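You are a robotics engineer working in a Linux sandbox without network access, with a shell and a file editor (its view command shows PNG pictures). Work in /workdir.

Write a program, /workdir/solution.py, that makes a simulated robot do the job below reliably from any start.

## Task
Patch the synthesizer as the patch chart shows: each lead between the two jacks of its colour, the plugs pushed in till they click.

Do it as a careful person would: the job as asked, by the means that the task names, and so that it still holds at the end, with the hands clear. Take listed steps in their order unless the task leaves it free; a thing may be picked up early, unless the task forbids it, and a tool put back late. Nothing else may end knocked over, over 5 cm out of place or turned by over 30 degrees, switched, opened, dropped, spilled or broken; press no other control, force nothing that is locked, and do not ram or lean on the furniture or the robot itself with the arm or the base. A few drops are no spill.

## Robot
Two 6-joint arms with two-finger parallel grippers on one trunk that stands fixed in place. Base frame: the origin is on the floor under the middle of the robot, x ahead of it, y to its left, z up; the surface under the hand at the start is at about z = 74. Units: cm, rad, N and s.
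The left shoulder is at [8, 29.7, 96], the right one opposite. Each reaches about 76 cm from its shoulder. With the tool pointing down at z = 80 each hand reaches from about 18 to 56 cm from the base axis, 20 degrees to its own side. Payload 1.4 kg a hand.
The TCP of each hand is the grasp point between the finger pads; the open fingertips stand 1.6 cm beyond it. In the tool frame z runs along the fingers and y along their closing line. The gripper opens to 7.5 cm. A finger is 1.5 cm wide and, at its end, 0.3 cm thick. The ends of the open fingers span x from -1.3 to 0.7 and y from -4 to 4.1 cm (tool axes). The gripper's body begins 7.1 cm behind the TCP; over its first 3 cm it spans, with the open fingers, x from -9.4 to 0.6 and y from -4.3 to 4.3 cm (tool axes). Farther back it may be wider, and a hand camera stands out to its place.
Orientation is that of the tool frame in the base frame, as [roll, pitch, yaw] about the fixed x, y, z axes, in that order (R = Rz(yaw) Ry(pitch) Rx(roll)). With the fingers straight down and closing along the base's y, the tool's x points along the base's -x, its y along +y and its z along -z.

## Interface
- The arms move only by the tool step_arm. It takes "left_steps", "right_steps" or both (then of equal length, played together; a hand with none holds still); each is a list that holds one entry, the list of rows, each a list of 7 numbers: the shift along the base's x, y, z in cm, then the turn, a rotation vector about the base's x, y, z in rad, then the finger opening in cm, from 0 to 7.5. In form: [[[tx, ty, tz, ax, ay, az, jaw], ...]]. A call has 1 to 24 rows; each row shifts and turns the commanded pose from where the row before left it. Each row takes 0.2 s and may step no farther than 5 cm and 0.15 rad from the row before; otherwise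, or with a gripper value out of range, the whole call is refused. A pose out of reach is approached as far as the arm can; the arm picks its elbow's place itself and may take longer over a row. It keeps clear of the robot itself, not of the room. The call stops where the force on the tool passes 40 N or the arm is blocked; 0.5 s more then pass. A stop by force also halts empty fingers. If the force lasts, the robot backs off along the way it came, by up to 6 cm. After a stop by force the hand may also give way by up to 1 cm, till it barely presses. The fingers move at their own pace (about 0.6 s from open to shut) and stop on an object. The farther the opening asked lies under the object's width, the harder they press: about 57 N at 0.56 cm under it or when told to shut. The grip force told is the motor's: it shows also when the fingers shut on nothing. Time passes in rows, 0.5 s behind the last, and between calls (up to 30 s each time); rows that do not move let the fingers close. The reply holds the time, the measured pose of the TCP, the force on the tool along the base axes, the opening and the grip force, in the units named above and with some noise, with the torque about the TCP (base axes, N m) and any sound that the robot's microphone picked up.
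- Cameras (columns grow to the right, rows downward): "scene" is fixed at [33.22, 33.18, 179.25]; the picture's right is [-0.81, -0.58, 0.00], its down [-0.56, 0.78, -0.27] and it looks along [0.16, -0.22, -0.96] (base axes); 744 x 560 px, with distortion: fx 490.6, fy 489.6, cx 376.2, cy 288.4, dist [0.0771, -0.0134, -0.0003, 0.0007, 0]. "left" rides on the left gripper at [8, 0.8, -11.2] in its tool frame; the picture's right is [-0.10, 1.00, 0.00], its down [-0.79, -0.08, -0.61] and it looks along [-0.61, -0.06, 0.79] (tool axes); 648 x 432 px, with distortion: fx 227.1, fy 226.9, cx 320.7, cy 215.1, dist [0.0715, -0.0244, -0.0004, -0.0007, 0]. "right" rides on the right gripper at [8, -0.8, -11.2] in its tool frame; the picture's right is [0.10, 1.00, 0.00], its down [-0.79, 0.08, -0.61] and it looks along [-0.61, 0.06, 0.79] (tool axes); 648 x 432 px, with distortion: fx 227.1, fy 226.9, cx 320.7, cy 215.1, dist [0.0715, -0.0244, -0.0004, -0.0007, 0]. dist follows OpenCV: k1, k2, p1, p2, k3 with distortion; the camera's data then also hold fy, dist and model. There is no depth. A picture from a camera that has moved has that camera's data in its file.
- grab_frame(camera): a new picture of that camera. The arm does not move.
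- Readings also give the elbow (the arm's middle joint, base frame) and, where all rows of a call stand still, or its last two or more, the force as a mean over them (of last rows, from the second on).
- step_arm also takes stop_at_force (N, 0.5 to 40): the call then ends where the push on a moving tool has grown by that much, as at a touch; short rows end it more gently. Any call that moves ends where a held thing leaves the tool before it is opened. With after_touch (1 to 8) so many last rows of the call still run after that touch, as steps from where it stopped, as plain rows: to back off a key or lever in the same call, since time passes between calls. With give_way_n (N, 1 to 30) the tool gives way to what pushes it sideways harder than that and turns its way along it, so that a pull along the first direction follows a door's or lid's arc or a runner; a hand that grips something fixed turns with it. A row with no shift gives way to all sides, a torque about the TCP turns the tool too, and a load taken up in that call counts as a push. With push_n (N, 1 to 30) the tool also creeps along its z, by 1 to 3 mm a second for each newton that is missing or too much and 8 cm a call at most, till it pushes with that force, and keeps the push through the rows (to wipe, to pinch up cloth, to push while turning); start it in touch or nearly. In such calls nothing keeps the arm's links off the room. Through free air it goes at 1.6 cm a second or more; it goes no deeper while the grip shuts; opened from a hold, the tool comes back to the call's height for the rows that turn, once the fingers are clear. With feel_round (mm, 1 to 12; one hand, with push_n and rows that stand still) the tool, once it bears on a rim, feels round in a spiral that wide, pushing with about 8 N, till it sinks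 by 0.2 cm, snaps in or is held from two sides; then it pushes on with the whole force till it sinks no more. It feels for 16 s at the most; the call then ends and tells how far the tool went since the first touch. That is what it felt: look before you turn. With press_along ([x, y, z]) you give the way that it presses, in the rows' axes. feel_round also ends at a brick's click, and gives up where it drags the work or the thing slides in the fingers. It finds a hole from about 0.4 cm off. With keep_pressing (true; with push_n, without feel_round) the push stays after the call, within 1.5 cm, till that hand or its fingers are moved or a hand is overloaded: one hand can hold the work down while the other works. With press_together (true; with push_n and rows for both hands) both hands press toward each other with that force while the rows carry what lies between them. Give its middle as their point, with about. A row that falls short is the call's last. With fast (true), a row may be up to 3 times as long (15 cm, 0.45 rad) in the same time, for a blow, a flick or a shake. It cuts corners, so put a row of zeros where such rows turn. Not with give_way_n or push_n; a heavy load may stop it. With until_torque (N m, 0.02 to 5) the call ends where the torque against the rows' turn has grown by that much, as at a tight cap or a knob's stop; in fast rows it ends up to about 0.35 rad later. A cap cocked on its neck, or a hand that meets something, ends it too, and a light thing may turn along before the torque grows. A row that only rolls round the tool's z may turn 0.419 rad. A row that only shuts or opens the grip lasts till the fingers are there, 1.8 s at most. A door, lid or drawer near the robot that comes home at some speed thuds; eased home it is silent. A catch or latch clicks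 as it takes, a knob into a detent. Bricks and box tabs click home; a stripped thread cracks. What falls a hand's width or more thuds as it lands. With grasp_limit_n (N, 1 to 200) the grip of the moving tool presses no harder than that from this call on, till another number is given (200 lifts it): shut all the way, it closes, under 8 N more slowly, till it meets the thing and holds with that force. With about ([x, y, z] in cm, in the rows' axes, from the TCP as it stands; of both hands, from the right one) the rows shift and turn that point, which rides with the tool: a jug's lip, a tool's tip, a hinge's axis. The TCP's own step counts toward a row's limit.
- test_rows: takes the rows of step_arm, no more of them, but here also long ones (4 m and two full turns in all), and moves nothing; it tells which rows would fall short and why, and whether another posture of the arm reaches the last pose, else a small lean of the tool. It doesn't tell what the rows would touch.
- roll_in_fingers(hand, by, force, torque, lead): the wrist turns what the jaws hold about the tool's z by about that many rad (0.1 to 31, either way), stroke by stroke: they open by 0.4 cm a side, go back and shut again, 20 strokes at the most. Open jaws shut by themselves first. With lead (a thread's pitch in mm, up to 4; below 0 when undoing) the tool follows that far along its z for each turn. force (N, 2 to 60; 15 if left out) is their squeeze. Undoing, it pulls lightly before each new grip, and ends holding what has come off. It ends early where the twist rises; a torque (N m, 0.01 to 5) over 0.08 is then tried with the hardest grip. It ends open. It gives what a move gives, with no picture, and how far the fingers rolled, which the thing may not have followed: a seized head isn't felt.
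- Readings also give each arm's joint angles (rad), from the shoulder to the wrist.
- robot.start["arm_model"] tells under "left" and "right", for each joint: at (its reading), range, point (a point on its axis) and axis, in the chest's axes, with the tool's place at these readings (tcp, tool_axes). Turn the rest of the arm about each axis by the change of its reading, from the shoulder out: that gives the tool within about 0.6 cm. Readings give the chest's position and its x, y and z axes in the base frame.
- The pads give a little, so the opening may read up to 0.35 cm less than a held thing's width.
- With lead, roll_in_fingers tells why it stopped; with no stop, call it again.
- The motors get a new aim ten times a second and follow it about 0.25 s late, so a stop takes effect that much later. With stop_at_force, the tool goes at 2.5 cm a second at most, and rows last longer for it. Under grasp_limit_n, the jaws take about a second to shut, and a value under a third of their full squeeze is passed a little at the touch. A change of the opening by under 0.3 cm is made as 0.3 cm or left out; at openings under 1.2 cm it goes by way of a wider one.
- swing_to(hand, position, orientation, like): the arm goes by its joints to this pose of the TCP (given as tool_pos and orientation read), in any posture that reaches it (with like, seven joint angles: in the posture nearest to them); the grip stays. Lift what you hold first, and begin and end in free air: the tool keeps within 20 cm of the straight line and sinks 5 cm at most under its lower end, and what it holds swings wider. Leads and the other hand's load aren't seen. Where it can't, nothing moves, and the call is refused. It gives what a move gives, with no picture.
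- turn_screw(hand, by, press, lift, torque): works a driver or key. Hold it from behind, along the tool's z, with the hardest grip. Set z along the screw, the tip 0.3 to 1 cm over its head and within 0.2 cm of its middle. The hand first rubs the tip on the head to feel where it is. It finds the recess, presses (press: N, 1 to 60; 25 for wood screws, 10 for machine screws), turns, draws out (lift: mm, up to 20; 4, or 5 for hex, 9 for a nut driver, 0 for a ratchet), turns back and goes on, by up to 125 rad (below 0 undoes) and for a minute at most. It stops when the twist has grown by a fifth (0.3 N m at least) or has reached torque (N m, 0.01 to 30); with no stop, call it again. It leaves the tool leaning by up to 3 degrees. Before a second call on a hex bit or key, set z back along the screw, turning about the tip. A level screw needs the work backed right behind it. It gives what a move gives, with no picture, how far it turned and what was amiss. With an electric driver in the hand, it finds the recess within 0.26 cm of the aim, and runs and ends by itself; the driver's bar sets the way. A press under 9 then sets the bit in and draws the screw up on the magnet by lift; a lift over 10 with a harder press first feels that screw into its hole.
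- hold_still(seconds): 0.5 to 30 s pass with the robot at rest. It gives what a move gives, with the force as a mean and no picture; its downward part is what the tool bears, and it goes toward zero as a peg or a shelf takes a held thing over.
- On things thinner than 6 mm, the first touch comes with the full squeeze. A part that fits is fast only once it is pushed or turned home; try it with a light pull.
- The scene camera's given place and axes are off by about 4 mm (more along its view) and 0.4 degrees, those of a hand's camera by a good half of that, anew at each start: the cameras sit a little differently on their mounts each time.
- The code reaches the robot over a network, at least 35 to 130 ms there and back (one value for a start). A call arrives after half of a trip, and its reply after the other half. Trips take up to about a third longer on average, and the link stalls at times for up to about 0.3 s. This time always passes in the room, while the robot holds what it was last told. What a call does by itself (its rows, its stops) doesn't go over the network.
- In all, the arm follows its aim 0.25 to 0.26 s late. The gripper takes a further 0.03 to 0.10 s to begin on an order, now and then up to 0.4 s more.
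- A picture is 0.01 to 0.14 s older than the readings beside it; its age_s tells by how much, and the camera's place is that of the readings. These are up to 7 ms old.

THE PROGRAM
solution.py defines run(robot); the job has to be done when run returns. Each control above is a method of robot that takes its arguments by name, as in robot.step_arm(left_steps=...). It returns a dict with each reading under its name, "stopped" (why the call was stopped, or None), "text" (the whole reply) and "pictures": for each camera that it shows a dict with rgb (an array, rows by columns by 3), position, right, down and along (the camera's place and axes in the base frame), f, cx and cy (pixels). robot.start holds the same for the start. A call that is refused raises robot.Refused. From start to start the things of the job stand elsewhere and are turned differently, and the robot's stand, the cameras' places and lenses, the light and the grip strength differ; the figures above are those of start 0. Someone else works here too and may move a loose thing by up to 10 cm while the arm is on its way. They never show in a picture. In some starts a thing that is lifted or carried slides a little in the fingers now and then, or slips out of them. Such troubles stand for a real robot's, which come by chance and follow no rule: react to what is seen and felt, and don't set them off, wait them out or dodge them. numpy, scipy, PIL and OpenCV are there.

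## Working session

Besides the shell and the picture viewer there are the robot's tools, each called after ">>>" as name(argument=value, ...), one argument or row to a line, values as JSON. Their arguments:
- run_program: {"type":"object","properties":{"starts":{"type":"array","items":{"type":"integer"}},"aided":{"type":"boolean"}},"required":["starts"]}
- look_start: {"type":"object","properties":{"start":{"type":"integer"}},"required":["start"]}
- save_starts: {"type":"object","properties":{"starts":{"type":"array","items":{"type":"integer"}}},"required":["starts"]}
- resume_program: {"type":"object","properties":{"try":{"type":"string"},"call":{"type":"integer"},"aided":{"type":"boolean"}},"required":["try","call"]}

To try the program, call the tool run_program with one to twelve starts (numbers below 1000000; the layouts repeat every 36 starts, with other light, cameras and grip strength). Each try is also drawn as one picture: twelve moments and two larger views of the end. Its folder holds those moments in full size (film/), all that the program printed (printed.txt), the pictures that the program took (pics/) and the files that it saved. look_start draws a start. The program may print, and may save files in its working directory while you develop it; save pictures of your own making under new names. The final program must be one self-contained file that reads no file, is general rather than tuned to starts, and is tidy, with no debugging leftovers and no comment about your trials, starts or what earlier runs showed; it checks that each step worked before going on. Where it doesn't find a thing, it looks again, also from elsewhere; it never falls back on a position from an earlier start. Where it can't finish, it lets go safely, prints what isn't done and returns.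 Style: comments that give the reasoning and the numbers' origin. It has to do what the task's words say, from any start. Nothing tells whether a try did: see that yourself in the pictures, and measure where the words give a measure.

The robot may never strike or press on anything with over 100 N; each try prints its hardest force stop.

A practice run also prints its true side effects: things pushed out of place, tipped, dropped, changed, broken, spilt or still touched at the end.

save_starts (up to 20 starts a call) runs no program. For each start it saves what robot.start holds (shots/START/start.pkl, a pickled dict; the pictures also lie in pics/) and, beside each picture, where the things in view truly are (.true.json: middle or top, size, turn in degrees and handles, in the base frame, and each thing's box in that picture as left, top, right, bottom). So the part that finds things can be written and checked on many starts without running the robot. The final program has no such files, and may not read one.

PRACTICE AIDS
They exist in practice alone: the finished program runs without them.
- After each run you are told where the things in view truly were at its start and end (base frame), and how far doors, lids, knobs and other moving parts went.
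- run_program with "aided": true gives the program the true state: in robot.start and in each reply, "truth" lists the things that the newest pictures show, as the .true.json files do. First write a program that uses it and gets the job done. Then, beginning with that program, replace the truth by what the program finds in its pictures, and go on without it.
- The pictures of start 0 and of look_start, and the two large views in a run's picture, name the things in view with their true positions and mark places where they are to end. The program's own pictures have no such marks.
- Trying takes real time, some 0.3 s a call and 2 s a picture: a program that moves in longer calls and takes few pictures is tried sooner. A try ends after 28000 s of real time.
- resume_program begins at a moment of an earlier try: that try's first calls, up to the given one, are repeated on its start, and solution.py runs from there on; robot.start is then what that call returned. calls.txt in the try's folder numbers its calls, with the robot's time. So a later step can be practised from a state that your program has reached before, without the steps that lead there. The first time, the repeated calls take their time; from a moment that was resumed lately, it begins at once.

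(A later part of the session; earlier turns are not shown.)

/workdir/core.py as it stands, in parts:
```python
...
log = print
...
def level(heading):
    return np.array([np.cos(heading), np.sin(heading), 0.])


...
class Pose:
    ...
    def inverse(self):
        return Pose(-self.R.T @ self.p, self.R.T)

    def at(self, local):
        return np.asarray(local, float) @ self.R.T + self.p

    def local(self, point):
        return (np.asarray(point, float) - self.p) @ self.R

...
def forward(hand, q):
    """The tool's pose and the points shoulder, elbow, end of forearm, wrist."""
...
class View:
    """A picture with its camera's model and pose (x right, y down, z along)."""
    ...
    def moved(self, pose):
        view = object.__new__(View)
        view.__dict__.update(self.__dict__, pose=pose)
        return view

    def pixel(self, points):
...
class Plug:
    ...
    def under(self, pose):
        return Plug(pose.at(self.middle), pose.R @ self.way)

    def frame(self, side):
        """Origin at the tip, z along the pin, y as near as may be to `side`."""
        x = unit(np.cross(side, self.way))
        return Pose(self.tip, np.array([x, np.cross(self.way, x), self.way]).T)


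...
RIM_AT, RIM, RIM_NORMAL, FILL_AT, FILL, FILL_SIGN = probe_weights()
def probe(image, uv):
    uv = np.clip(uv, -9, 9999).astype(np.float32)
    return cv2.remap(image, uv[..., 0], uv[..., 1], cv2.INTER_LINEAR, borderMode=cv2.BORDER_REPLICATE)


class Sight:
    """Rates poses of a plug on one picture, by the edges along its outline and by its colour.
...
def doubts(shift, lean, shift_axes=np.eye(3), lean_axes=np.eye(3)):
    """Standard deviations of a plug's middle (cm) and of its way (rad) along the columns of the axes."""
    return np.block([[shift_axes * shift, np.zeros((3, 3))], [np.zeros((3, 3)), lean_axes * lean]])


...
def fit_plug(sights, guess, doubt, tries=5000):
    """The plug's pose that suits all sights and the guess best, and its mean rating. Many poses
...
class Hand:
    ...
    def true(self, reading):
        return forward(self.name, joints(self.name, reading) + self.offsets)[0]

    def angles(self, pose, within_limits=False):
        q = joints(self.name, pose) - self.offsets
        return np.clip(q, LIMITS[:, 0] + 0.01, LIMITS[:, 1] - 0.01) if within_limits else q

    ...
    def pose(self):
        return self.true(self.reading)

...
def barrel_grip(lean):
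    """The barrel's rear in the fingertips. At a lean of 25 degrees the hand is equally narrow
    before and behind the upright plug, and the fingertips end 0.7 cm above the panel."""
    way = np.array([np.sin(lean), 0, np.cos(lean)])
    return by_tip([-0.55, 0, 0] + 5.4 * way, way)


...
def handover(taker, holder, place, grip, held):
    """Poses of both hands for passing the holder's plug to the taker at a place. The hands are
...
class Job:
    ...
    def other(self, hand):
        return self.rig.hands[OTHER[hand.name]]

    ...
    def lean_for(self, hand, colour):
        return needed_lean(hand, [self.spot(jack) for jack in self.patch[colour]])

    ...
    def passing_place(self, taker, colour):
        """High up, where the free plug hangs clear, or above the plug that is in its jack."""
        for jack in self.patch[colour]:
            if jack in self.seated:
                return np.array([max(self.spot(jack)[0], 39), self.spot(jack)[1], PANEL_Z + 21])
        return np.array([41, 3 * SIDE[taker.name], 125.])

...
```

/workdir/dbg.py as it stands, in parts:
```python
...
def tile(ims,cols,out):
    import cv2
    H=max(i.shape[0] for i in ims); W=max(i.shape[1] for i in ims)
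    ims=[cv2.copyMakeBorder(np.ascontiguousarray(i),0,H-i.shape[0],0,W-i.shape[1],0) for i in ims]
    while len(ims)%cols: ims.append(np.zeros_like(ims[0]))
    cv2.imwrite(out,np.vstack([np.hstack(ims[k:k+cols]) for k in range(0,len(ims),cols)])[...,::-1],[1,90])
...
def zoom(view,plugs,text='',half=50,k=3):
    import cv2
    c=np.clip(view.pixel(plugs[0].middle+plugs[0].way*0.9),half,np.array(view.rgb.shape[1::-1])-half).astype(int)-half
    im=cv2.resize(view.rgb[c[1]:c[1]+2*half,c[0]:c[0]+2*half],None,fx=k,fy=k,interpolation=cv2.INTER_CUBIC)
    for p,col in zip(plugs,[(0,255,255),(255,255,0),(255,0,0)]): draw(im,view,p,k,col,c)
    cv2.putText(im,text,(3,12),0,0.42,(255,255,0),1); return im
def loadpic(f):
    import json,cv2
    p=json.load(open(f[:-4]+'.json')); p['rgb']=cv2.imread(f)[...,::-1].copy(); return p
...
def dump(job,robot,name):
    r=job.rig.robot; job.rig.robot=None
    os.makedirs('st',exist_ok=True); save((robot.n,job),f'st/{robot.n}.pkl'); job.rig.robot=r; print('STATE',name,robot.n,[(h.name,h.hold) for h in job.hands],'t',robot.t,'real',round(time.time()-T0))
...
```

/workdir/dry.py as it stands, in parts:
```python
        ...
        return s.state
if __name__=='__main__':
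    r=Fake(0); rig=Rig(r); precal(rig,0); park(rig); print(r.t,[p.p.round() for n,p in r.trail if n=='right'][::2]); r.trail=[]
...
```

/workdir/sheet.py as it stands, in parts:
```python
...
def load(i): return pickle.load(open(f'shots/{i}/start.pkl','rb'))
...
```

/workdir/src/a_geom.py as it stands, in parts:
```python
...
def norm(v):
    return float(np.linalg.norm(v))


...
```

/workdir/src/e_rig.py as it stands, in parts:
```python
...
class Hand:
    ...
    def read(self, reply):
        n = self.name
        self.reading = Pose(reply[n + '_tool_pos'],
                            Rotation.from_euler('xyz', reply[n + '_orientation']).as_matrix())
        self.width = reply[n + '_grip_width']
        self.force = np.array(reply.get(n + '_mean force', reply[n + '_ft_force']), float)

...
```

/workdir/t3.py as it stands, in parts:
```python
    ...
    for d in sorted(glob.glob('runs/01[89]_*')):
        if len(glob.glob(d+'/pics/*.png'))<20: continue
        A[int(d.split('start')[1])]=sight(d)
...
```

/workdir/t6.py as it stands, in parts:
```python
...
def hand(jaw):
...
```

```bash
cd /workdir && ls runs | tail -15 && for k in 1 3 8; do echo == $k; grep -E "^PECK|^slide|^taken" runs/025_start$k/log.txt | cut -c1-140 | head -16; done; grep -n -A14 "^slide" runs/025_start2/log.txt | head -40 | cut -c1-260
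```

```text
024_start7
024_start8
024_start9
025_start0
025_start1
025_start10
025_start11
025_start2
025_start3
025_start4
025_start5
025_start6
025_start7
025_start8
025_start9
== 1
taken 1.25 [1.67 0.   4.97] [ 0.42 -0.    0.91] [1.73 0.   4.89]
slide 1.0 [-0.06  0.05 -0.05]
PECK 10 [0. 0.] [-0.07 -0.04  0.4 ] [ 0.03 -0.03  0.25] 2.0 10 
PECK 10 [-0.25  0.2 ] [-0.45  0.34  0.24] [-0.42  0.35  0.24] 2.1 11 
PECK 10 [-0.13 -0.03] [-0.24  0.14  0.36] [-0.1   0.12  0.25] 2.2 12 
PECK 10 [ 0.23 -0.04] [ 0.25 -0.03  0.27] [ 0.52 -0.15  0.21] 2.1 11 
PECK 10 [ 0.03 -0.21] [-0.23 -0.26  0.32] [-0.32 -0.18  0.11] 2.1 10 
slide 1.04 [-0.05  0.02 -0.04]
PECK 10 [0.18 0.02] [-0.21 -0.15  0.22] [-0.18 -0.15  0.22] 2.1 12 
PECK 10 [-0.12  0.13] [0.15 0.17 0.34] [0.75 0.19 0.21] 2.2 10 
PECK 10 [-0.14 -0.02] [-0.56  0.01  0.34] [-0.38 -0.05 -0.95] 2.2 7 
PECK 10 [-0.26 -0.04] [-0.25 -0.05  0.62] [-0.38 -0.06 -0.88] 2.1 8 
PECK 10 [-0.21 -0.1 ] [-0.22 -0.05  0.55] [-0.19 -0.06  0.15] 2.1 9 
slide 1.03 [0.11 0.08 0.07]
PECK 10 [ 0.18 -0.1 ] [ 0.44 -0.1   0.56] [ 0.48 -0.1   0.21] 2.1 10 
PECK 10 [-0.01  0.21] [-0.27  0.32  0.45] [-0.37  0.38  0.24] 2.1 11 
== 3
taken 1.28 [1.66 0.   4.91] [0.42 0.   0.91] [1.73 0.   4.89]
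slide 1.12 [-0.03 -0.04 -0.02]
PECK 5 [-0. -0.] [-0.09 -0.02  0.6 ] [ 0.03 -0.04 -0.91] 1.9 2 
PECK 5 [0.21 0.04] [0.24 0.01 0.75] [ 0.06 -0.03 -0.78] 2.0 3 
PECK 5 [-0.28 -0.03] [-0.35  0.03  0.56] [ 0.03 -0.04 -0.56] 2.0 2 
PECK 5 [-0.01 -0.15] [-0.1  -0.07  0.55] [ 0.03 -0.06 -0.88] 2.0 3 
PECK 5 [ 0.16 -0.17] [ 0.04 -0.13  0.38] [ 0.05 -0.07 -0.93] 2.0 2 
slide 1.12 [-0.01  0.   -0.01]
PECK 5 [-0.08  0.01] [ 0.01 -0.06  0.64] [ 0.04 -0.06 -0.87] 1.9 2 
PECK 5 [-0.05  0.04] [-0.01 -0.05  0.66] [ 0.04 -0.05 -0.88] 2.0 2 
PECK 5 [0.17 0.2 ] [0.16 0.18 0.42] [ 0.2   0.18 -0.09] 2.0 6 
PECK 5 [-0.15  0.07] [-0.15  0.18  0.47] [ 0.03 -0.04 -0.66] 2.0 2 
PECK 5 [ 0.14 -0.09] [ 0.24 -0.03  0.79] [ 0.07 -0.06 -0.86] 2.0 2 
slide 1.11 [0.   0.01 0.  ]
PECK 5 [-0.35  0.21] [-0.39  0.18  0.56] [-0.24  0.27 -0.06] 1.9 5 
PECK 5 [-0.14 -0.08] [-0.12 -0.12  0.43] [ 0.05 -0.06 -0.83] 2.0 2 
== 8
taken 1.27 [1.74 0.   4.97] [ 0.42 -0.    0.91] [1.73 0.   4.89]
slide 1.05 [-0.07 -0.04 -0.05]
PECK 18 [-0.  0.] [0.01 0.02 0.55] [ 0.11 -0.01  0.27] 2.0 15 
PECK 18 [-0.13  0.13] [ 0.12 -0.01  0.26] [ 0.12 -0.01  0.26] 2.0 18 
PECK 18 [ 0.26 -0.05] [ 0.12 -0.01  0.26] [ 0.13 -0.01  0.26] 2.0 18 
PECK 18 [-0.04 -0.06] [ 0.13 -0.01  0.26] [ 0.13 -0.01  0.25] 2.1 18 
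PECK 18 [-0.28 -0.01] [ 0.12 -0.01  0.25] [ 0.12 -0.01  0.24] 2.2 17 
slide 1.08 [-0.03 -0.01 -0.02]
PECK 18 [-0.18 -0.11] [ 0.12 -0.02  0.24] [ 0.12 -0.02  0.23] 2.1 17 
PECK 18 [-0.22 -0.13] [ 0.12 -0.02  0.23] [ 0.11 -0.02  0.22] 2.1 17 
PECK 18 [ 0.22 -0.03] [ 0.12 -0.02  0.22] [ 0.12 -0.02  0.22] 2.1 18 
PECK 18 [-0.17  0.04] [ 0.09 -0.03  0.22] [ 0.08 -0.03  0.22] 2.4 17 
PECK 18 [0.07 0.06] [ 0.09 -0.03  0.22] [ 0.09 -0.03  0.22] 2.0 18 
slide 1.07 [-0.02 -0.03 -0.01]
PECK 18 [ 0.29 -0.15] [ 0.09 -0.03  0.22] [ 0.09 -0.03  0.22] 2.1 18 
PECK 18 [-0.09 -0.09] [ 0.09 -0.03  0.22] [ 0.09 -0.03  0.22] 2.1 17 
81:slide 1.14 [-0.08  0.05 -0.06]
82-  #52 85.1 r:[45.14, 9.73, 85.18] F[0.7, 0.7, 1.3] w1.25  
83-  #53 grab_frame {'camera': 'right'}
84-drift 5 [ 0.01 -0.01 -0.05]
85-  #54 87.1 r:[45.17, 9.74, 84.34] F[-1.5, -1.9, 17.9] w1.25 {'push_n': 18, 'press_along': [0, 0, -1]} 
86-  #55 grab_frame {'camera': 'right'}
87-drift 5 [ 0.02 -0.01  0.26]
88-PECK 18 [-0. -0.] [ 0.1  -0.03  0.57] [ 0.18 -0.04  0.05] 2.0 14 
89-  #56 88.1 r:[45.28, 9.65, 84.42] F[-1.5, -0.5, 13.4] w1.25  
90-  #57 grab_frame {'camera': 'right'}
91-drift 5 [-0.11  0.09  0.17]
92-  #58 89.2 r:[45.31, 9.62, 84.53] F[-8.0, -7.2, 4.7] w1.25  
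93-  #59 grab_frame {'camera': 'right'}
94-drift 5 [-0.11  0.12  0.06]
95-  #60 91.2 r:[45.37, 9.67, 84.28] F[-3.5, -2.1, 18.8] w1.25 {'push_n': 18, 'press_along': [0, 0, -1]} 
--
129:slide 1.09 [-0.12  0.   -0.08]
130-  #80 104.1 r:[44.91, 9.25, 84.26] F[1.7, 2.3, 11.0] w1.25  
131-  #81 grab_frame {'camera': 'right'}
132-drift 6 [0.02 0.17 0.2 ]
133-  #82 105.1 r:[44.58, 8.89, 84.2] F[2.4, 2.4, 3.7] w1.25  
134-  #83 grab_frame {'camera': 'right'}
135-drift 6 [0.   0.24 0.01]
136-  #84 107.1 r:[44.62, 8.97, 83.16] F[0.3, 0.8, 17.7] w1.25 {'push_n': 18, 'press_along': [0, 0, -1]} 
137-  #85 grab_frame {'camera': 'right'}
138-drift 6 [-0.    0.21  0.28]
139-PECK 18 [ 0.04 -0.15] [-0.19  0.03 -0.24] [-0.1   0.05 -0.99] 2.0 13 
140-  #86 108.5 r:[44.59, 8.93, 83.59] F[0.2, 0.7, -2.4] w1.25  
141-  #87 grab_frame {'camera': 'right'}
142-drift 6 [ 0.06  0.25 -0.07]
143-  #88 109.7 r:[43.87, 8.21, 84.59] F[3.0, 2.6, 0.7] w1.25  
--
186:slide 1.09 [-0.08  0.03 -0.06]
187-  #114 128.7 r:[45.21, 9.58, 84.71] F[2.2, 3.2, -2.6] w1.25  
188-  #115 grab_frame {'camera': 'right'}
189-drift 6 [-0.14  0.05 -0.24]
190-  #116 129.7 r:[44.99, 9.36, 85.37] F[-0.7, -0.4, -1.5] w1.25  
191-  #117 grab_frame {'camera': 'right'}
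192-drift 6 [-0.14  0.05 -0.29]
193-  #118 131.7 r:[44.9, 9.25, 84.21] F[-0.3, 0.2, 16.7] w1.25 {'push_n': 18, 'press_along': [0, 0, -1]} 
```

```bash
cd /workdir && cat > x5.py <<'E'
import re,numpy as np
np.set_printoptions(precision=2,suppress=True,linewidth=170)
def vs(l): return [np.array(list(map(float,m.split()))) for m in re.findall(r'\[([^\]]*)\]',l)]
for k in range(12):
    L=open(f'runs/025_start{k}/log.txt').read().split('\n')
    tk=[vs(l) for l in L if l.startswith('taken')]
    if not tk: continue
    tip,way=tk[-1][:2]
    sl=[vs(l)[0] for l in L if l.startswith('slide')]
    P=[vs(l) for l in L if l.startswith('PECK')]
    if not P: continue
    land=np.array([p[2] for p in P]); top=np.percentile(land[:,2],90)
    surf=land[land[:,2]>top-0.12]; ins=land[land[:,2]<top-0.5]
    ray=(tip-4.5*way)-np.array([8,0,-11.2]); rt=tip-np.array([8,0,-11.2]); rt/=np.linalg.norm(rt)
    down=way; out=-np.cross([0,1,0],way)
    s=sl[0]
    h=np.median(surf[:,2])
    lam=(h-s@down)/(rt@down)
    pred=-(s@out+lam*(rt@out))
    print(k,'surf %.2f'%h,'n in',len(ins),'hole',np.median(ins[:,:2],0) if len(ins) else None,'first in',ins[0] if len(ins) else None,'pred %.2f'%pred,'slides',np.array(sl)[:,0],np.array(sl)[:,1])
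E
python3 x5.py
```

```text
0 surf -0.77 n in 0 hole None first in None pred 0.32 slides [-0.31 -0.21 -0.09 -0.2  -0.15] [0.03 0.05 0.1  0.06 0.06]
1 surf 0.21 n in 4 hole [-0.28 -0.05] first in [-0.38 -0.05 -0.95] pred -0.33 slides [-0.06 -0.05  0.11  0.03  0.12] [0.05 0.02 0.08 0.02 0.08]
2 surf 0.02 n in 3 hole [0.58 0.02] first in [-0.1   0.05 -0.99] pred -0.16 slides [-0.08 -0.12 -0.08 -0.07 -0.07] [0.05 0.   0.03 0.04 0.03]
3 surf -0.08 n in 13 hole [ 0.04 -0.06] first in [ 0.03 -0.04 -0.91] pred 0.03 slides [-0.03 -0.01  0.   -0.05 -0.  ] [-0.04  0.    0.01 -0.02  0.  ]
4 surf 0.13 n in 10 hole [-0.02 -0.01] first in [-0.03 -0.01 -1.41] pred 0.02 slides [0.09 0.14 0.12 0.1  0.17] [ 0.15  0.02  0.01  0.   -0.01]
5 surf -0.77 n in 13 hole [ 0.15 -0.11] first in [ 0.15 -0.12 -2.41] pred 0.16 slides [-0.39 -0.41 -0.4  -0.41 -0.38] [-0.13  0.02  0.    0.02 -0.  ]
6 surf 0.18 n in 9 hole [-0.04  0.02] first in [-0.03  0.02 -0.79] pred 0.02 slides [0.12 0.26 0.14 0.15 0.15] [ 0.16 -0.04 -0.03 -0.05 -0.06]
7 surf 0.04 n in 8 hole [-0.21 -0.06] first in [-0.23 -0.06 -1.14] pred -0.15 slides [-0.07 -0.03 -0.05  0.03  0.21] [ 0.11 -0.02 -0.    0.02 -0.01]
8 surf 0.22 n in 2 hole [-0.03 -0.01] first in [-0.46 -0.05 -0.48] pred -0.35 slides [-0.07 -0.03 -0.02 -0.05 -0.07] [-0.04 -0.01 -0.03  0.01 -0.03]
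9 surf -0.22 n in 0 hole None first in None pred 0.04 slides [-0.11 -0.1  -0.1  -0.11 -0.11] [-0.02 -0.06 -0.06 -0.05 -0.06]
10 surf -0.54 n in 14 hole [-0.01  0.03] first in [-0.01  0.03 -1.45] pred 0.03 slides [-0.31 -0.38 -0.33 -0.33 -0.38] [0.08 0.01 0.02 0.01 0.02]
11 surf 0.09 n in 3 hole [-0.09 -0.04] first in [-0.09 -0.04 -1.65] pred 0.03 slides [0.07 0.1  0.12 0.13 0.12] [-0.01 -0.03 -0.06  0.   -0.07]
```

```bash
cd /workdir && cat zs.py; for k in 0 5 10 3; do echo == $k; grep -E -B1 "^in holder|^taken|^slide" runs/025_start$k/log.txt | grep -v '^--' | cut -c1-150 | head -8; ls runs/025_start$k/z | tr '\n' ' ' | cut -c1-420; echo; done;  grep -E "^PECK" runs/025_start9/log.txt | head -8
```

```text
import sys,glob,cv2
from dbg import tile
fs=sorted(glob.glob(sys.argv[1]+'/z/*.jpg')); a,b=(int(x) for x in sys.argv[2:4]) if len(sys.argv)>2 else (0,9999)
tile([cv2.imread(f)[...,::-1] for f in fs if a<=int(f.split('/')[-1][:4])<=b][:30],6,'/workdir/v/a.jpg')
== 0
  #30 grab_frame {'camera': 'right'}
in holder 1.24 [-3.35  0.22  1.88] [-3.7  -0.    2.13] [ 0.89  0.02 -0.46] [ 0.87  0.   -0.5 ]
  #32 grab_frame {'camera': 'right'}
in holder 1.19 [-3.14  0.01  1.7 ] [-3.7  -0.    2.13] [ 0.89  0.01 -0.46] [ 0.87  0.   -0.5 ]
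  #34 57.3 r:[41.77, -2.47, 125.26] F[-0.7, -0.8, 1.1] w1.25  
taken 1.25 [ 2.05 -0.    4.83] [ 0.47 -0.    0.88] [1.99 0.   4.77]
drift 7 [-0.05  0.15 -0.04]
slide 1.07 [-0.31  0.03 -0.21]
0017_001.jpg 0017_002.jpg 0021_003.jpg 0021_004.jpg 0021_005.jpg 0023_006.jpg 0023_007.jpg 0030_008.jpg 0032_009.jpg 0032_010.jpg 0040_011.jpg 0040_012.jpg 0044_013.jpg 0044_014.jpg 0044_015.jpg 0046_016.jpg 0046_017.jpg 0053_018.jpg 0089_019.jpg 0127_020.jpg 0163_021.jpg 0201_022.jpg 

== 5
  #27 grab_frame {'camera': 'left'}
in holder 1.24 [-3.3  -0.17  2.49] [-3.74 -0.    2.05] [ 0.88 -0.03 -0.47] [ 0.88 -0.   -0.48]
  #29 grab_frame {'camera': 'left'}
in holder 1.16 [-3.33  0.35  2.25] [-3.74 -0.    2.05] [ 0.87 -0.01 -0.5 ] [ 0.88 -0.   -0.48]
  #32 53.0 l:[41.09, 3.1, 124.93] F[2.5, 0.6, 2.0] w1.27  
taken 1.27 [1.91 0.   4.89] [0.45 0.   0.89] [1.9  0.   4.81]
drift 10 [-0.12 -0.15 -0.08]
slide 1.15 [-0.39 -0.13 -0.26]
0014_001.jpg 0014_002.jpg 0018_003.jpg 0018_004.jpg 0018_005.jpg 0020_006.jpg 0020_007.jpg 0027_008.jpg 0029_009.jpg 0029_010.jpg 0038_011.jpg 0038_012.jpg 0042_013.jpg 0042_014.jpg 0042_015.jpg 0044_016.jpg 0044_017.jpg 0051_018.jpg 0085_019.jpg 0125_020.jpg 0159_021.jpg 0193_022.jpg 

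== 10
  #28 grab_frame {'camera': 'right'}
in holder 1.07 [-3.01 -0.36  2.55] [-3.77 -0.    1.92] [ 0.9   0.   -0.44] [ 0.89 -0.   -0.45]
  #30 grab_frame {'camera': 'right'}
in holder 0.99 [-2.86 -0.6   2.35] [-3.77 -0.    1.92] [ 0.89  0.03 -0.45] [ 0.89 -0.   -0.45]
  #33 57.0 r:[41.6, -3.97, 122.48] F[-0.2, -1.2, -0.3] w1.28  
taken 1.28 [ 1.63 -0.    4.93] [ 0.42 -0.    0.91] [1.73 0.   4.89]
drift 8 [-0.12  0.05 -0.12]
slide 1.07 [-0.31  0.08 -0.21]
0015_001.jpg 0015_002.jpg 0019_003.jpg 0019_004.jpg 0019_005.jpg 0021_006.jpg 0021_007.jpg 0028_008.jpg 0030_009.jpg 0030_010.jpg 0039_011.jpg 0039_012.jpg 0043_013.jpg 0043_014.jpg 0043_015.jpg 0045_016.jpg 0045_017.jpg 0053_018.jpg 0087_019.jpg 0125_020.jpg 0159_021.jpg 0195_022.jpg 

== 3
  #43 grab_frame {'camera': 'left'}
in holder 1.3 [-4.23 -0.13  0.89] [-4.24  0.    0.51] [ 1.   -0.02 -0.09] [ 0.99 -0.   -0.14]
  #45 grab_frame {'camera': 'left'}
in holder 1.21 [-4.56  0.13  0.67] [-4.24  0.    0.51] [ 0.99 -0.01 -0.1 ] [ 0.99 -0.   -0.14]
  #48 79.7 l:[40.5, 3.05, 125.78] F[0.5, -0.9, 0.0] w1.28  
taken 1.28 [1.66 0.   4.91] [0.42 0.   0.91] [1.73 0.   4.89]
drift 15 [-0.02 -0.08  0.05]
slide 1.12 [-0.03 -0.04 -0.02]
0015_001.jpg 0015_002.jpg 0019_003.jpg 0019_004.jpg 0019_005.jpg 0021_006.jpg 0021_007.jpg 0030_008.jpg 0030_009.jpg 0034_010.jpg 0034_011.jpg 0034_012.jpg 0036_013.jpg 0036_014.jpg 0043_015.jpg 0045_016.jpg 0045_017.jpg 0054_018.jpg 0054_019.jpg 0058_020.jpg 0058_021.jpg 0058_022.jpg 0062_023.jpg 0062_024.jpg 0070_025.jpg 0104_026.jpg 0136_027.jpg 0170_028.jpg 0208_029.jpg 

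PECK 5 [ 0. -0.] [ 0.14 -0.13  0.36] [ 0.28 -0.13 -0.17] 1.9 4 
PECK 5 [0.07 0.12] [-0.3   0.19  0.45] [ 0.2   0.16 -0.13] 2.0 3 
PECK 5 [0.15 0.18] [-0.22  0.33  0.47] [ 0.37  0.28 -0.19] 1.9 3 
PECK 5 [0.25 0.18] [-0.11  0.26  0.5 ] [ 0.49  0.21 -0.23] 2.0 3 
PECK 5 [-0.33 -0.03] [-0.6   0.14  0.49] [ 0.02 -0.13 -0.36] 2.0 3 
PECK 5 [-0.01 -0.19] [-0.36 -0.09  0.51] [ 0.07 -0.13 -0.29] 1.9 3 
PECK 5 [-0.35  0.15] [-0.51  0.2   0.51] [ 0.06  0.12 -0.2 ] 2.0 3 
PECK 5 [0.34 0.13] [0.28 0.14 0.4 ] [ 0.59  0.13 -0.3 ] 2.0 5 
```

```bash
cd /workdir && python3 - <<'E'
import cv2,glob
from dbg import tile
ims=[]
for k,ns in ((0,(30,32,46,53)),(5,(27,29,44,51)),(10,(28,30,45,53))):
    for n in ns:
        f=sorted(glob.glob(f'runs/025_start{k}/z/{n:04d}_*'))[-1]
        ims.append(cv2.resize(cv2.imread(f),None,fx=1.5,fy=1.5,interpolation=cv2.INTER_CUBIC)[...,::-1])
tile(ims,4,'v/a.jpg')
E
ls runs/025_start5/pics | head -40 | tr '\n' ' '; sed -n 38,52p runs/025_start5/log.txt | cut -c1-170
```

```text
000_left.json 000_left.png 000_right.json 000_right.png 000_scene.json 000_scene.png 002_scene.json 002_scene.png 005_left.json 005_left.png 015_right.json 015_right.png 018_right.json 018_right.png 020_right.json 020_right.png 021_right.json 021_right.png 022_right.json 022_right.png 025_right.json 025_right.png 033_left.json 033_left.png 036_left.json 036_left.png 044_right.json 044_right.png 047_right.json 047_right.png 049_right.json 049_right.png 050_right.json 050_right.png 051_right.json 051_right.png 053_right.json 053_right.png 062_left.json 062_left.png   #24 44.2 l:[37.8, 6.49, 104.92] F[0.0, -0.5, 0.8] w4.05  
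  #25 45.4 l:[30.77, 11.73, 107.05] F[1.2, -0.8, 1.4] w4.05  
STATE yellow 25 [('left', None), ('right', 'pin')] t 45.4 real 114
  #26 47.3 l:[30.79, 5.79, 129.8] F[1.1, 2.0, -4.6] w3.45 r:[42.72, -1.0, 122.94] F[0.0, -0.8, -1.0] w0.51  
  #27 grab_frame {'camera': 'left'}
in holder 1.24 [-3.3  -0.17  2.49] [-3.74 -0.    2.05] [ 0.88 -0.03 -0.47] [ 0.88 -0.   -0.48]
  #28 49.2 l:[39.14, 6.61, 128.06] F[-0.8, 1.0, -0.2] w3.45  
  #29 grab_frame {'camera': 'left'}
in holder 1.16 [-3.33  0.35  2.25] [-3.74 -0.    2.05] [ 0.87 -0.01 -0.5 ] [ 0.88 -0.   -0.48]
  #30 51.1 l:[40.97, 3.11, 125.08] F[-0.7, 0.5, 2.3] w3.45  
  #31 51.9 l:[41.08, 3.2, 124.96] F[0.5, 0.0, 2.3] w3.45  
  #32 53.0 l:[41.09, 3.1, 124.93] F[2.5, 0.6, 2.0] w1.27  
taken 1.27 [1.91 0.   4.89] [0.45 0.   0.89] [1.9  0.   4.81]
  #33 54.1 r:[42.75, -1.03, 123.02] F[-1.4, -0.5, -0.8] w3.01  
  #34 55.5 r:[39.76, -8.34, 122.91] F[2.3, 0.5, 3.3] w3.01  
```

View /workdir/v/a.jpg

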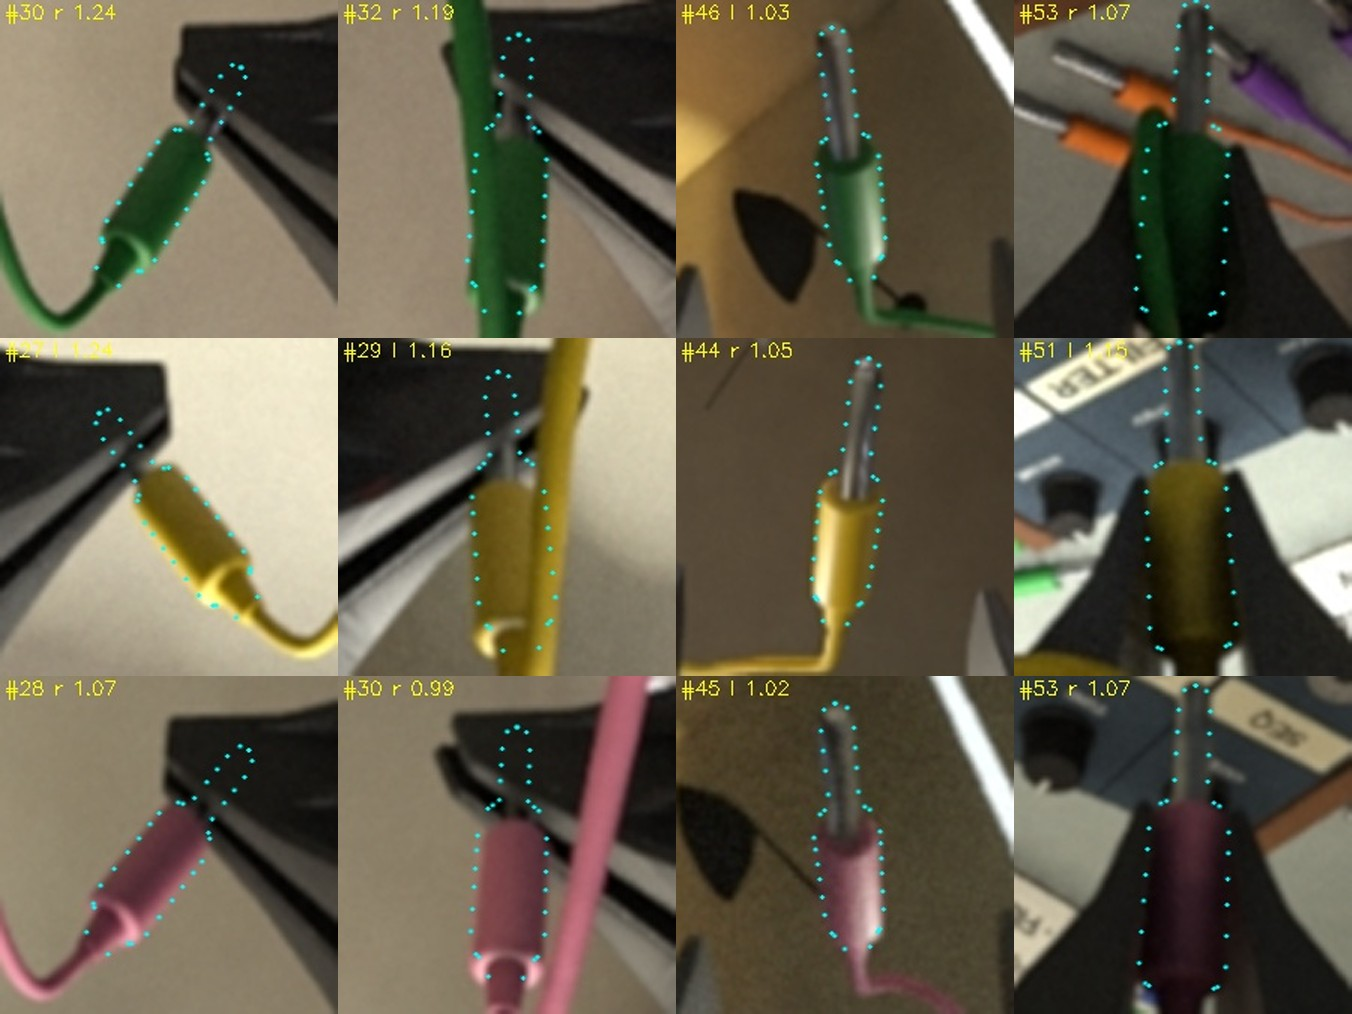

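```bash
cd /workdir && cat ins.py | head -40; head -20 runs/025_start5/calls.txt | cut -c1-200; cat runs/025_start5/pics/033_left.json | cut -c1-600; grep -c "^in holder" runs/02[2-5]_start*/log.txt | tr '\n' ' '; du -sh runs; df -h /workdir | tail -1
```

```text
import re,sys,pickle,glob,numpy as np
from dbg import *
from core import *
V=lambda s: np.array([float(x) for x in s.replace(',',' ').split()])
for d in sys.argv[1:]:
    L=open(d+'/log.txt').read().split('\n'); tp=0; cnt=0
    for i,l in enumerate(L):
        if l.startswith('STATE'): c=l.split()[1]; cnt=0
        if l.startswith('slide'): sl=l[5:]
        if l.startswith(('drift','no panel')): dr=l[5:]
        m=re.match(r'  #(\d+) ([\d.]+) (\w):\[([^]]*)\] F\[([^]]*)\]',l)
        if m:
            if 'feel_round' in l:
                h='left' if m.group(3)=='l' else 'right'; R=rot_z(bearing(h,V(m.group(4)))); cnt+=1
                bp=V(re.search(r'\[(.*)\]',L[i-1]).group(1)); p=V(re.search(r'\[(.*)\]',L[i+1]).group(1))
                if cnt<3 or 'snap' in L[i+1]: print(d[-2:],c[:3],m.group(1),h[0],'%4.1fs'%(float(m.group(2))-tp),'bef',bp@R,'end',p@R,'SNAP' if 'snap' in L[i+1] else '    ','sl',sl,'dr',dr)
            tp=float(m.group(2))
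1 3.4 s step_arm
2 3.5 s grab_frame
3 9.1 s step_arm
4 9.2 s grab_frame
5 10.8 s step_arm
6 12.1 s step_arm
7 13.3 s step_arm
8 14.3 s step_arm
9 18.9 s step_arm
10 23.2 s step_arm
11 27.4 s step_arm
12 27.5 s grab_frame
13 29.9 s step_arm
14 29.9 s grab_frame
15 32.5 s step_arm
16 32.6 s grab_frame
17 32.9 s grab_frame
18 33.2 s grab_frame
19 35.1 s step_arm
20 35.2 s grab_frame
{"position": [20.08, 11.27, 123.11], "right": [0.4017, 0.9086, 0.115], "down": [-0.5212, 0.1235, 0.8445], "along": [0.753, -0.3991, 0.5232], "f": 227.1, "cx": 320.7, "cy": 215.1, "fy": 226.9, "dist": [0.0715, -0.0244, -0.0004, -0.0007, 0], "model": "radial", "age_s": 0.068}
runs/022_start0/log.txt:8 runs/022_start2/log.txt:22 runs/022_start3/log.txt:12 runs/022_start4/log.txt:3 runs/022_start6/log.txt:2 runs/022_start7/log.txt:12 runs/023_start6/log.txt:0 runs/024_start0/log.txt:7 runs/024_start1/log.txt:4 runs/024_start10/log.txt:2 runs/024_start11/log.txt:4 runs/024_start2/log.txt:4 runs/024_start3/log.txt:2 runs/024_start4/log.txt:2 runs/024_start5/log.txt:4 runs/024_start6/log.txt:2 runs/024_start7/log.txt:4 runs/024_start8/log.txt:4 runs/024_start9/log.txt:4 runs/025_start0/log.txt:2 runs/025_start1/log.txt:2 runs/025_start10/log.txt:2 runs/025_start11/log.txt:2 runs/025_start2/log.txt:2 runs/025_start3/log.txt:2 runs/025_start4/log.txt:2 runs/025_start5/log.txt:2 runs/025_start6/log.txt:2 runs/025_start7/log.txt:2 runs/025_start8/log.txt:2 runs/025_start9/log.txt:2 2.0G	runs
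/dev/vda        252G  3.6G   78G   5% /
```

```bash
cd /workdir && cat > mk_take.py <<'E'
import re,sys,pickle,glob,numpy as np
from dbg import *
from core import *
V=lambda s: np.array([float(x) for x in s.replace(',',' ').split()])
def mkview(rig,hand,f):
    view=View(loadpic(f)); view.grey=rig.grey[hand.name]; view.hand=hand; view.jaw=hand.width
    view.reading=view.pose*hand.given_mount.inverse(); view.tool=hand.true(view.reading); return view.moved(view.tool*hand.mount)
def cases(dirs):
  for d in dirs:
    L=open(d+'/log.txt').read().split('\n'); pics=[f for f in sorted(glob.glob(d+'/pics/*.png')) if '/000_' not in f]; g=-1; pair=[]
    for i,l in enumerate(L):
        if l.startswith('STATE'): c=l.split()[1]; n=int(l.split()[2]); pair=[]; i0=i
        if 'grab_frame' in l: g+=1
        if l.startswith('in holder'):
            pair.append(pics[g])
            if len(pair)==2 or not any(x.startswith('in holder') for x in L[i+1:i+5]):
                _,job=pickle.load(open(f'{d}/st/{n}.pkl','rb')); rig=job.rig
                holder=[h for h in job.hands if h.hold=='pin'][0]; hand=job.other(holder)
                grip=barrel_grip(job.lean_for(hand,c)); pose,giving=handover(hand,holder,job.passing_place(hand,c),grip,holder.plug)
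                m=[re.search(holder.name[0]+r':\[([^]]*)\]',x) for x in L[i0:i]]; p=V([x for x in m if x][-1].group(1))
                rd=forward(holder.name,holder.angles(giving))[0]; hp=holder.true(Pose(p,rd.R))
                sl=next((x for x in L[i:] if x.startswith('slide')),'')
                yield dict(name=f'{d[5:8]}.{d.split("start")[1]}#{n}',colour=c,views=[mkview(rig,hand,f) for f in pair],holder=hp,held=holder.plug,old=l,slide=sl)
if __name__=='__main__':
    C=list(cases(sorted(glob.glob('runs/02[245]_start*'))))
    for c in C:
        for v in c['views']: v.picture=None
    pickle.dump(C,open('data/takes.pkl','wb')); print(len(C),[c['colour'] for c in C].count('white'))
E
python3 mk_take.py && cat > y1.py <<'E'
import pickle,cv2
from dbg import *
from core import *
C=pickle.load(open('data/takes.pkl','rb'))
ims=[]
for c in C:
    if c['colour']=='white':
        g=c['held'].under(c['holder'])
        for v in c['views']: ims.append(zoom(v,[g],c['name'],60,2.6))
tile(ims,4,'v/a.jpg')
E
python3 y1.py
```

```text
64 12
```

View /workdir/v/a.jpg

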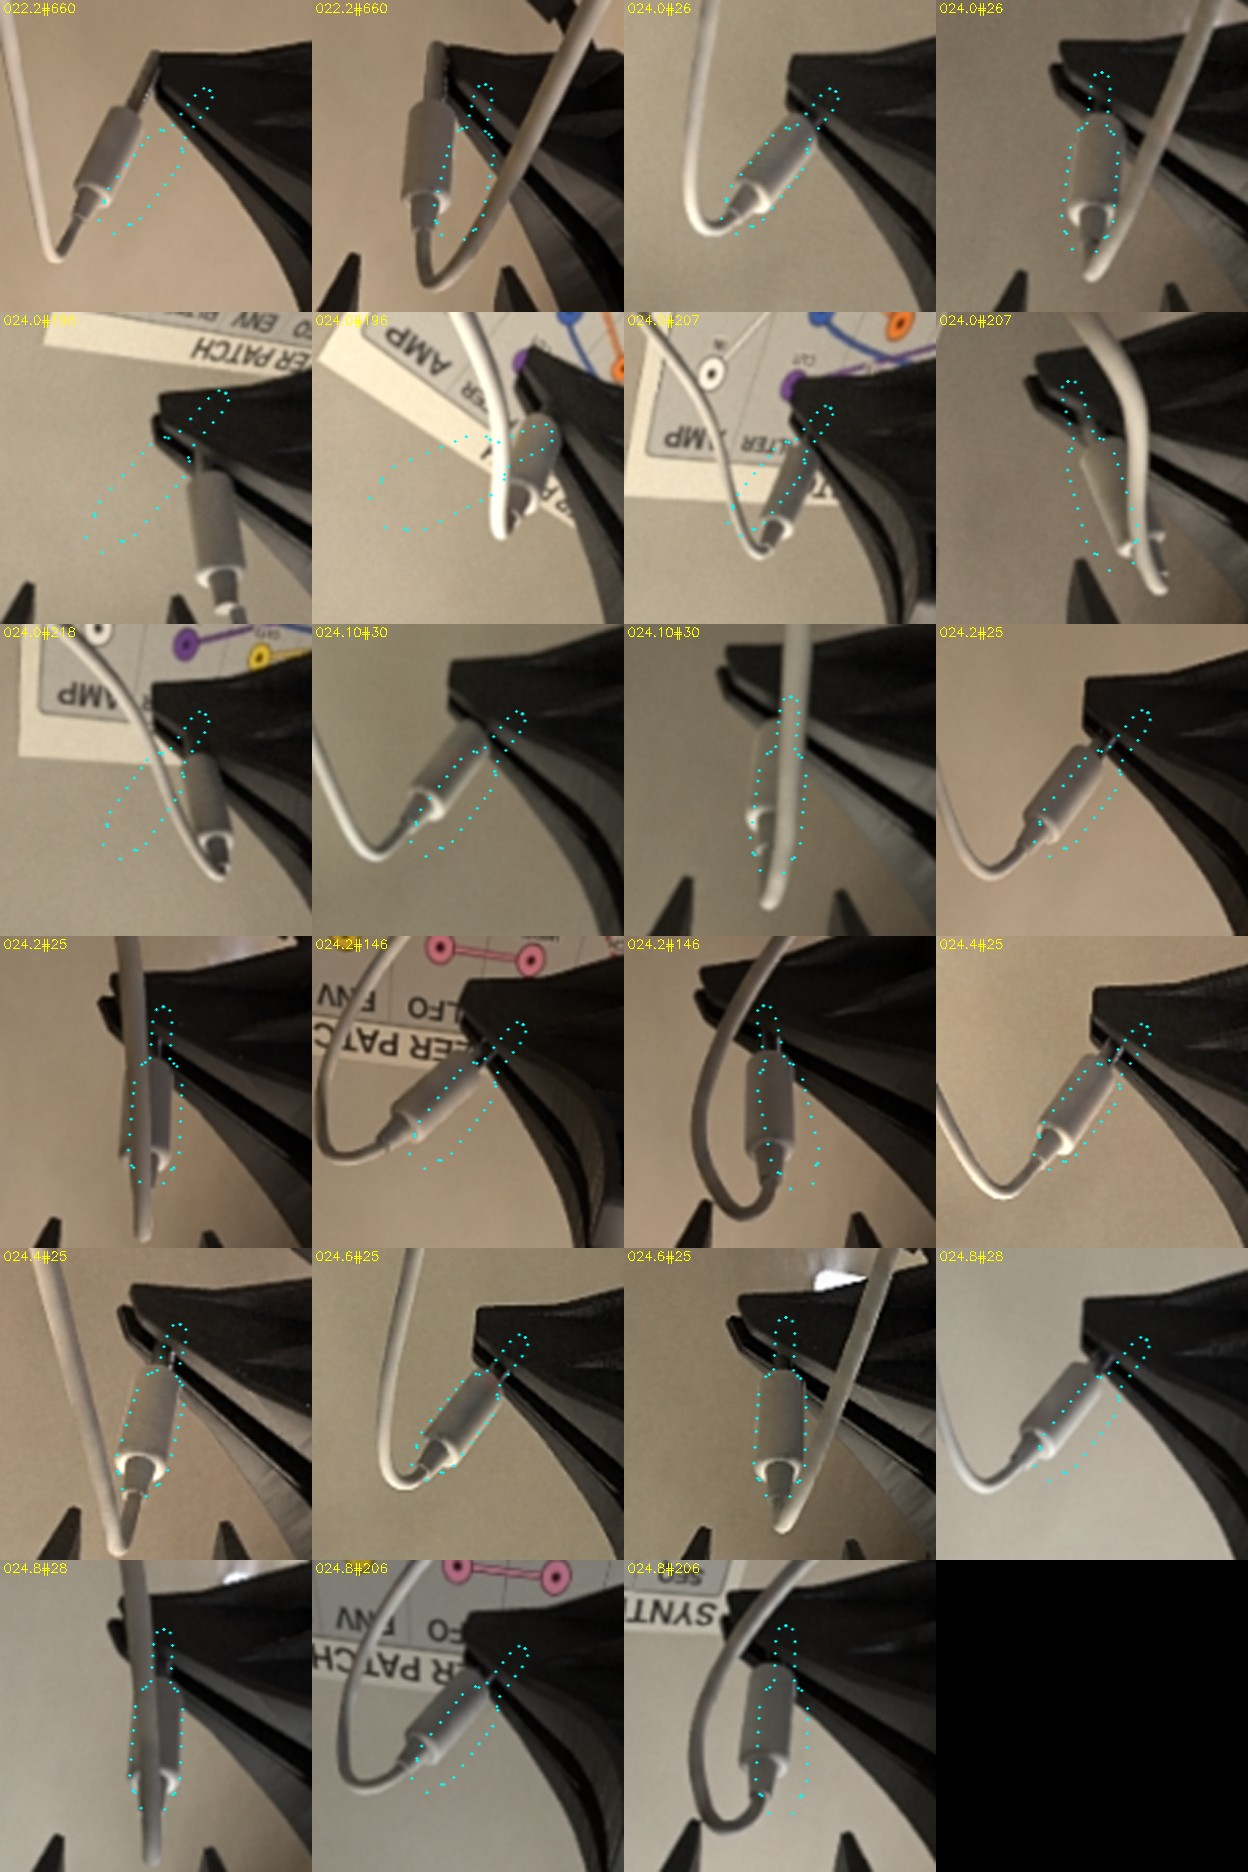

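```bash
cd /workdir && cat > y2.py <<'E'
import pickle,cv2,sys,time
from dbg import *
from core import *
import core
class S2(Sight):
    def __init__(s,view,colour,near,shown=(0,8),strict=False):
        Sight.__init__(s,view,colour,near,shown,strict); s.white=colour=='white'
        if s.white:
            ring=near+np.array([r*view.pose.R@level(a) for a in np.arange(0,6.2,0.2) for r in (2.5,4)])
            t=probe(s.tone,view.pixel(ring[None]))[0]; wall=np.median(t[t[:,0]>np.percentile(t[:,0],70)-0.4],0)
            d=s.tone-wall
            s.lit=np.clip((d[...,0]+DARK)/0.2,0,1)
            s.like=(s.lit*np.clip(np.linalg.norm(d*np.float32([1,2,2]),axis=-1)/0.15-0.3,0,1)).astype(np.float32)
        else: s.lit=s.like
    def parts(s,middles,ways,fine=True):
        anchors=s.anchors(middles,ways)
        reach=max(0.9/s.scale,0.07) if fine else max(1.2/s.scale,0.2)
        image=s.sharp if fine else s.soft
        inner,outer=(probe(image,(RIM+k*reach*RIM_NORMAL)[s.rim]@anchors) for k in (-1,1))
        top=CAP if s.white else 0.7
        edges=np.sqrt(np.minimum(np.linalg.norm(inner-outer,axis=-1),top)*0.7/top)
        own=probe(s.lit,(RIM-max(0.15,reach)*RIM_NORMAL)[s.rim]@anchors)
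        edges=edges*np.where(RIM_AT[s.rim]<3,1,0.2+0.8*own)
        like,sign=probe(s.like,FILL[s.fill]@anchors),FILL_SIGN[s.fill]
        return edges,like@(sign/(sign>0).sum())
DARK=1.05; CAP=0.25
def pivot_doubt(guess,axes,common=0.4,pivot=0.35):
    D=doubts([0.5,0.35,0.5],[0.04,0.04,0.04],axes,axes)
    d=np.cross(axes[:,1],guess.way)*pivot
    D[:,3]=np.r_[-4*d,d]; D[:,5]=0
    return D
if __name__=='__main__':
    C=pickle.load(open('data/takes.pkl','rb')); ims=[]
    for c in C:
        if (c['colour']=='white')!=(sys.argv[1]=='w'): continue
        H=c['holder']; g=c['held'].under(H); sights=[]; out=[]
        for v in c['views']:
            sights.append(S2(v,c['colour'],g.middle,(2.5,8)))
            p,r=fit_plug(sights,g,pivot_doubt(g,H.R),8000)
            F=g.frame(H.R[:,1]); out.append('%.2f'%r+str(F.local(p.middle)+[0,0,4.5])+'%4.0f'%np.degrees(np.arcsin((p.way@F.R)[0])))
            ims.append(zoom(v,[p],c['name']+' %.2f'%r,50,2.6 if sys.argv[1]=='w' else 2))
        old=np.array([float(x) for x in c['old'].split('[')[1].split(']')[0].split()])
        print(c['name'],c['colour'][:3],*out,'old',F.local(H.at(old))+[0,0,4.5],c['slide'][5:])
    if sys.argv[1]=='w': tile(ims,6,'v/a.jpg')
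    else: tile(ims[-48:],8,'v/a.jpg')
E
python3 y2.py w
```

```text
022.2#660 whi 1.19[-1.42  0.14 -0.16] -11 1.20[-1.32  0.12 -0.21]  -8 old [-1.16  0.2  -0.29] 
024.0#26 whi 1.21[ 0.16 -0.3   0.5 ]  -1 1.11[ 0.13 -0.33  0.21]  -1 old [ 0.18 -0.37  0.35]  0.57 [-0.22  0.05 -0.15]
024.0#196 whi 1.16[2.22 0.62 0.81] -39 0.81[2.26 0.24 0.59] -39 old [ 0.83 -0.16  0.07] 
024.0#207 whi 1.15[ 0.88 -0.14 -0.03] -13 1.03[0.77 0.12 0.19] -12 old [ 1.65 -0.44 -0.08] 
024.0#218 whi 1.10[ 1.83 -0.55  0.55] -37 old [-2.1  -0.37  1.19] 
024.10#30 whi 1.18[-0.52 -0.54  0.58]  -1 1.04[-0.37 -0.78  0.16]   1 old [-0.42 -0.63  0.35]  0.58 [0.22 0.05 0.15]
024.2#25 whi 1.18[-0.54 -0.13 -0.29]  -1 1.18[-0.45 -0.28 -0.42]  -1 old [-0.41 -0.28  0.14]  0.53 [-0.43  0.03 -0.29]
024.2#146 whi 1.18[-0.82 -0.33  0.05]   5 1.22[-0.71 -0.4  -0.02]   8 old [-1.44  0.62  1.46]  0.91 [-0.15  0.09 -0.11]
024.4#25 whi 1.23[-0.13 -0.3   0.13]  -4 1.15[-0.25 -0.14  0.58]  -5 old [-0.17 -0.28  0.56]  0.56 [-0.48  0.   -0.32]
024.6#25 whi 1.27[ 0.15 -0.12  0.38]  -2 1.15[0.04 0.08 0.33]  -0 old [ 0.43 -0.58  0.08]  0.56 [-0.18 -0.08 -0.12]
024.8#28 whi 1.18[-0.47 -0.74 -0.32]  -1 1.16[-0.44 -0.8  -0.59]   1 old [-0.41 -0.79 -0.17]  0.44 [-0.12  0.26 -0.09]
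024.8#206 whi 1.18[-0.57 -0.38  0.29]   1 1.22[-0.55 -0.4   0.3 ]   1 old [-0.44 -0.33  0.29]  0.53 [-0.38  0.08 -0.28]
```

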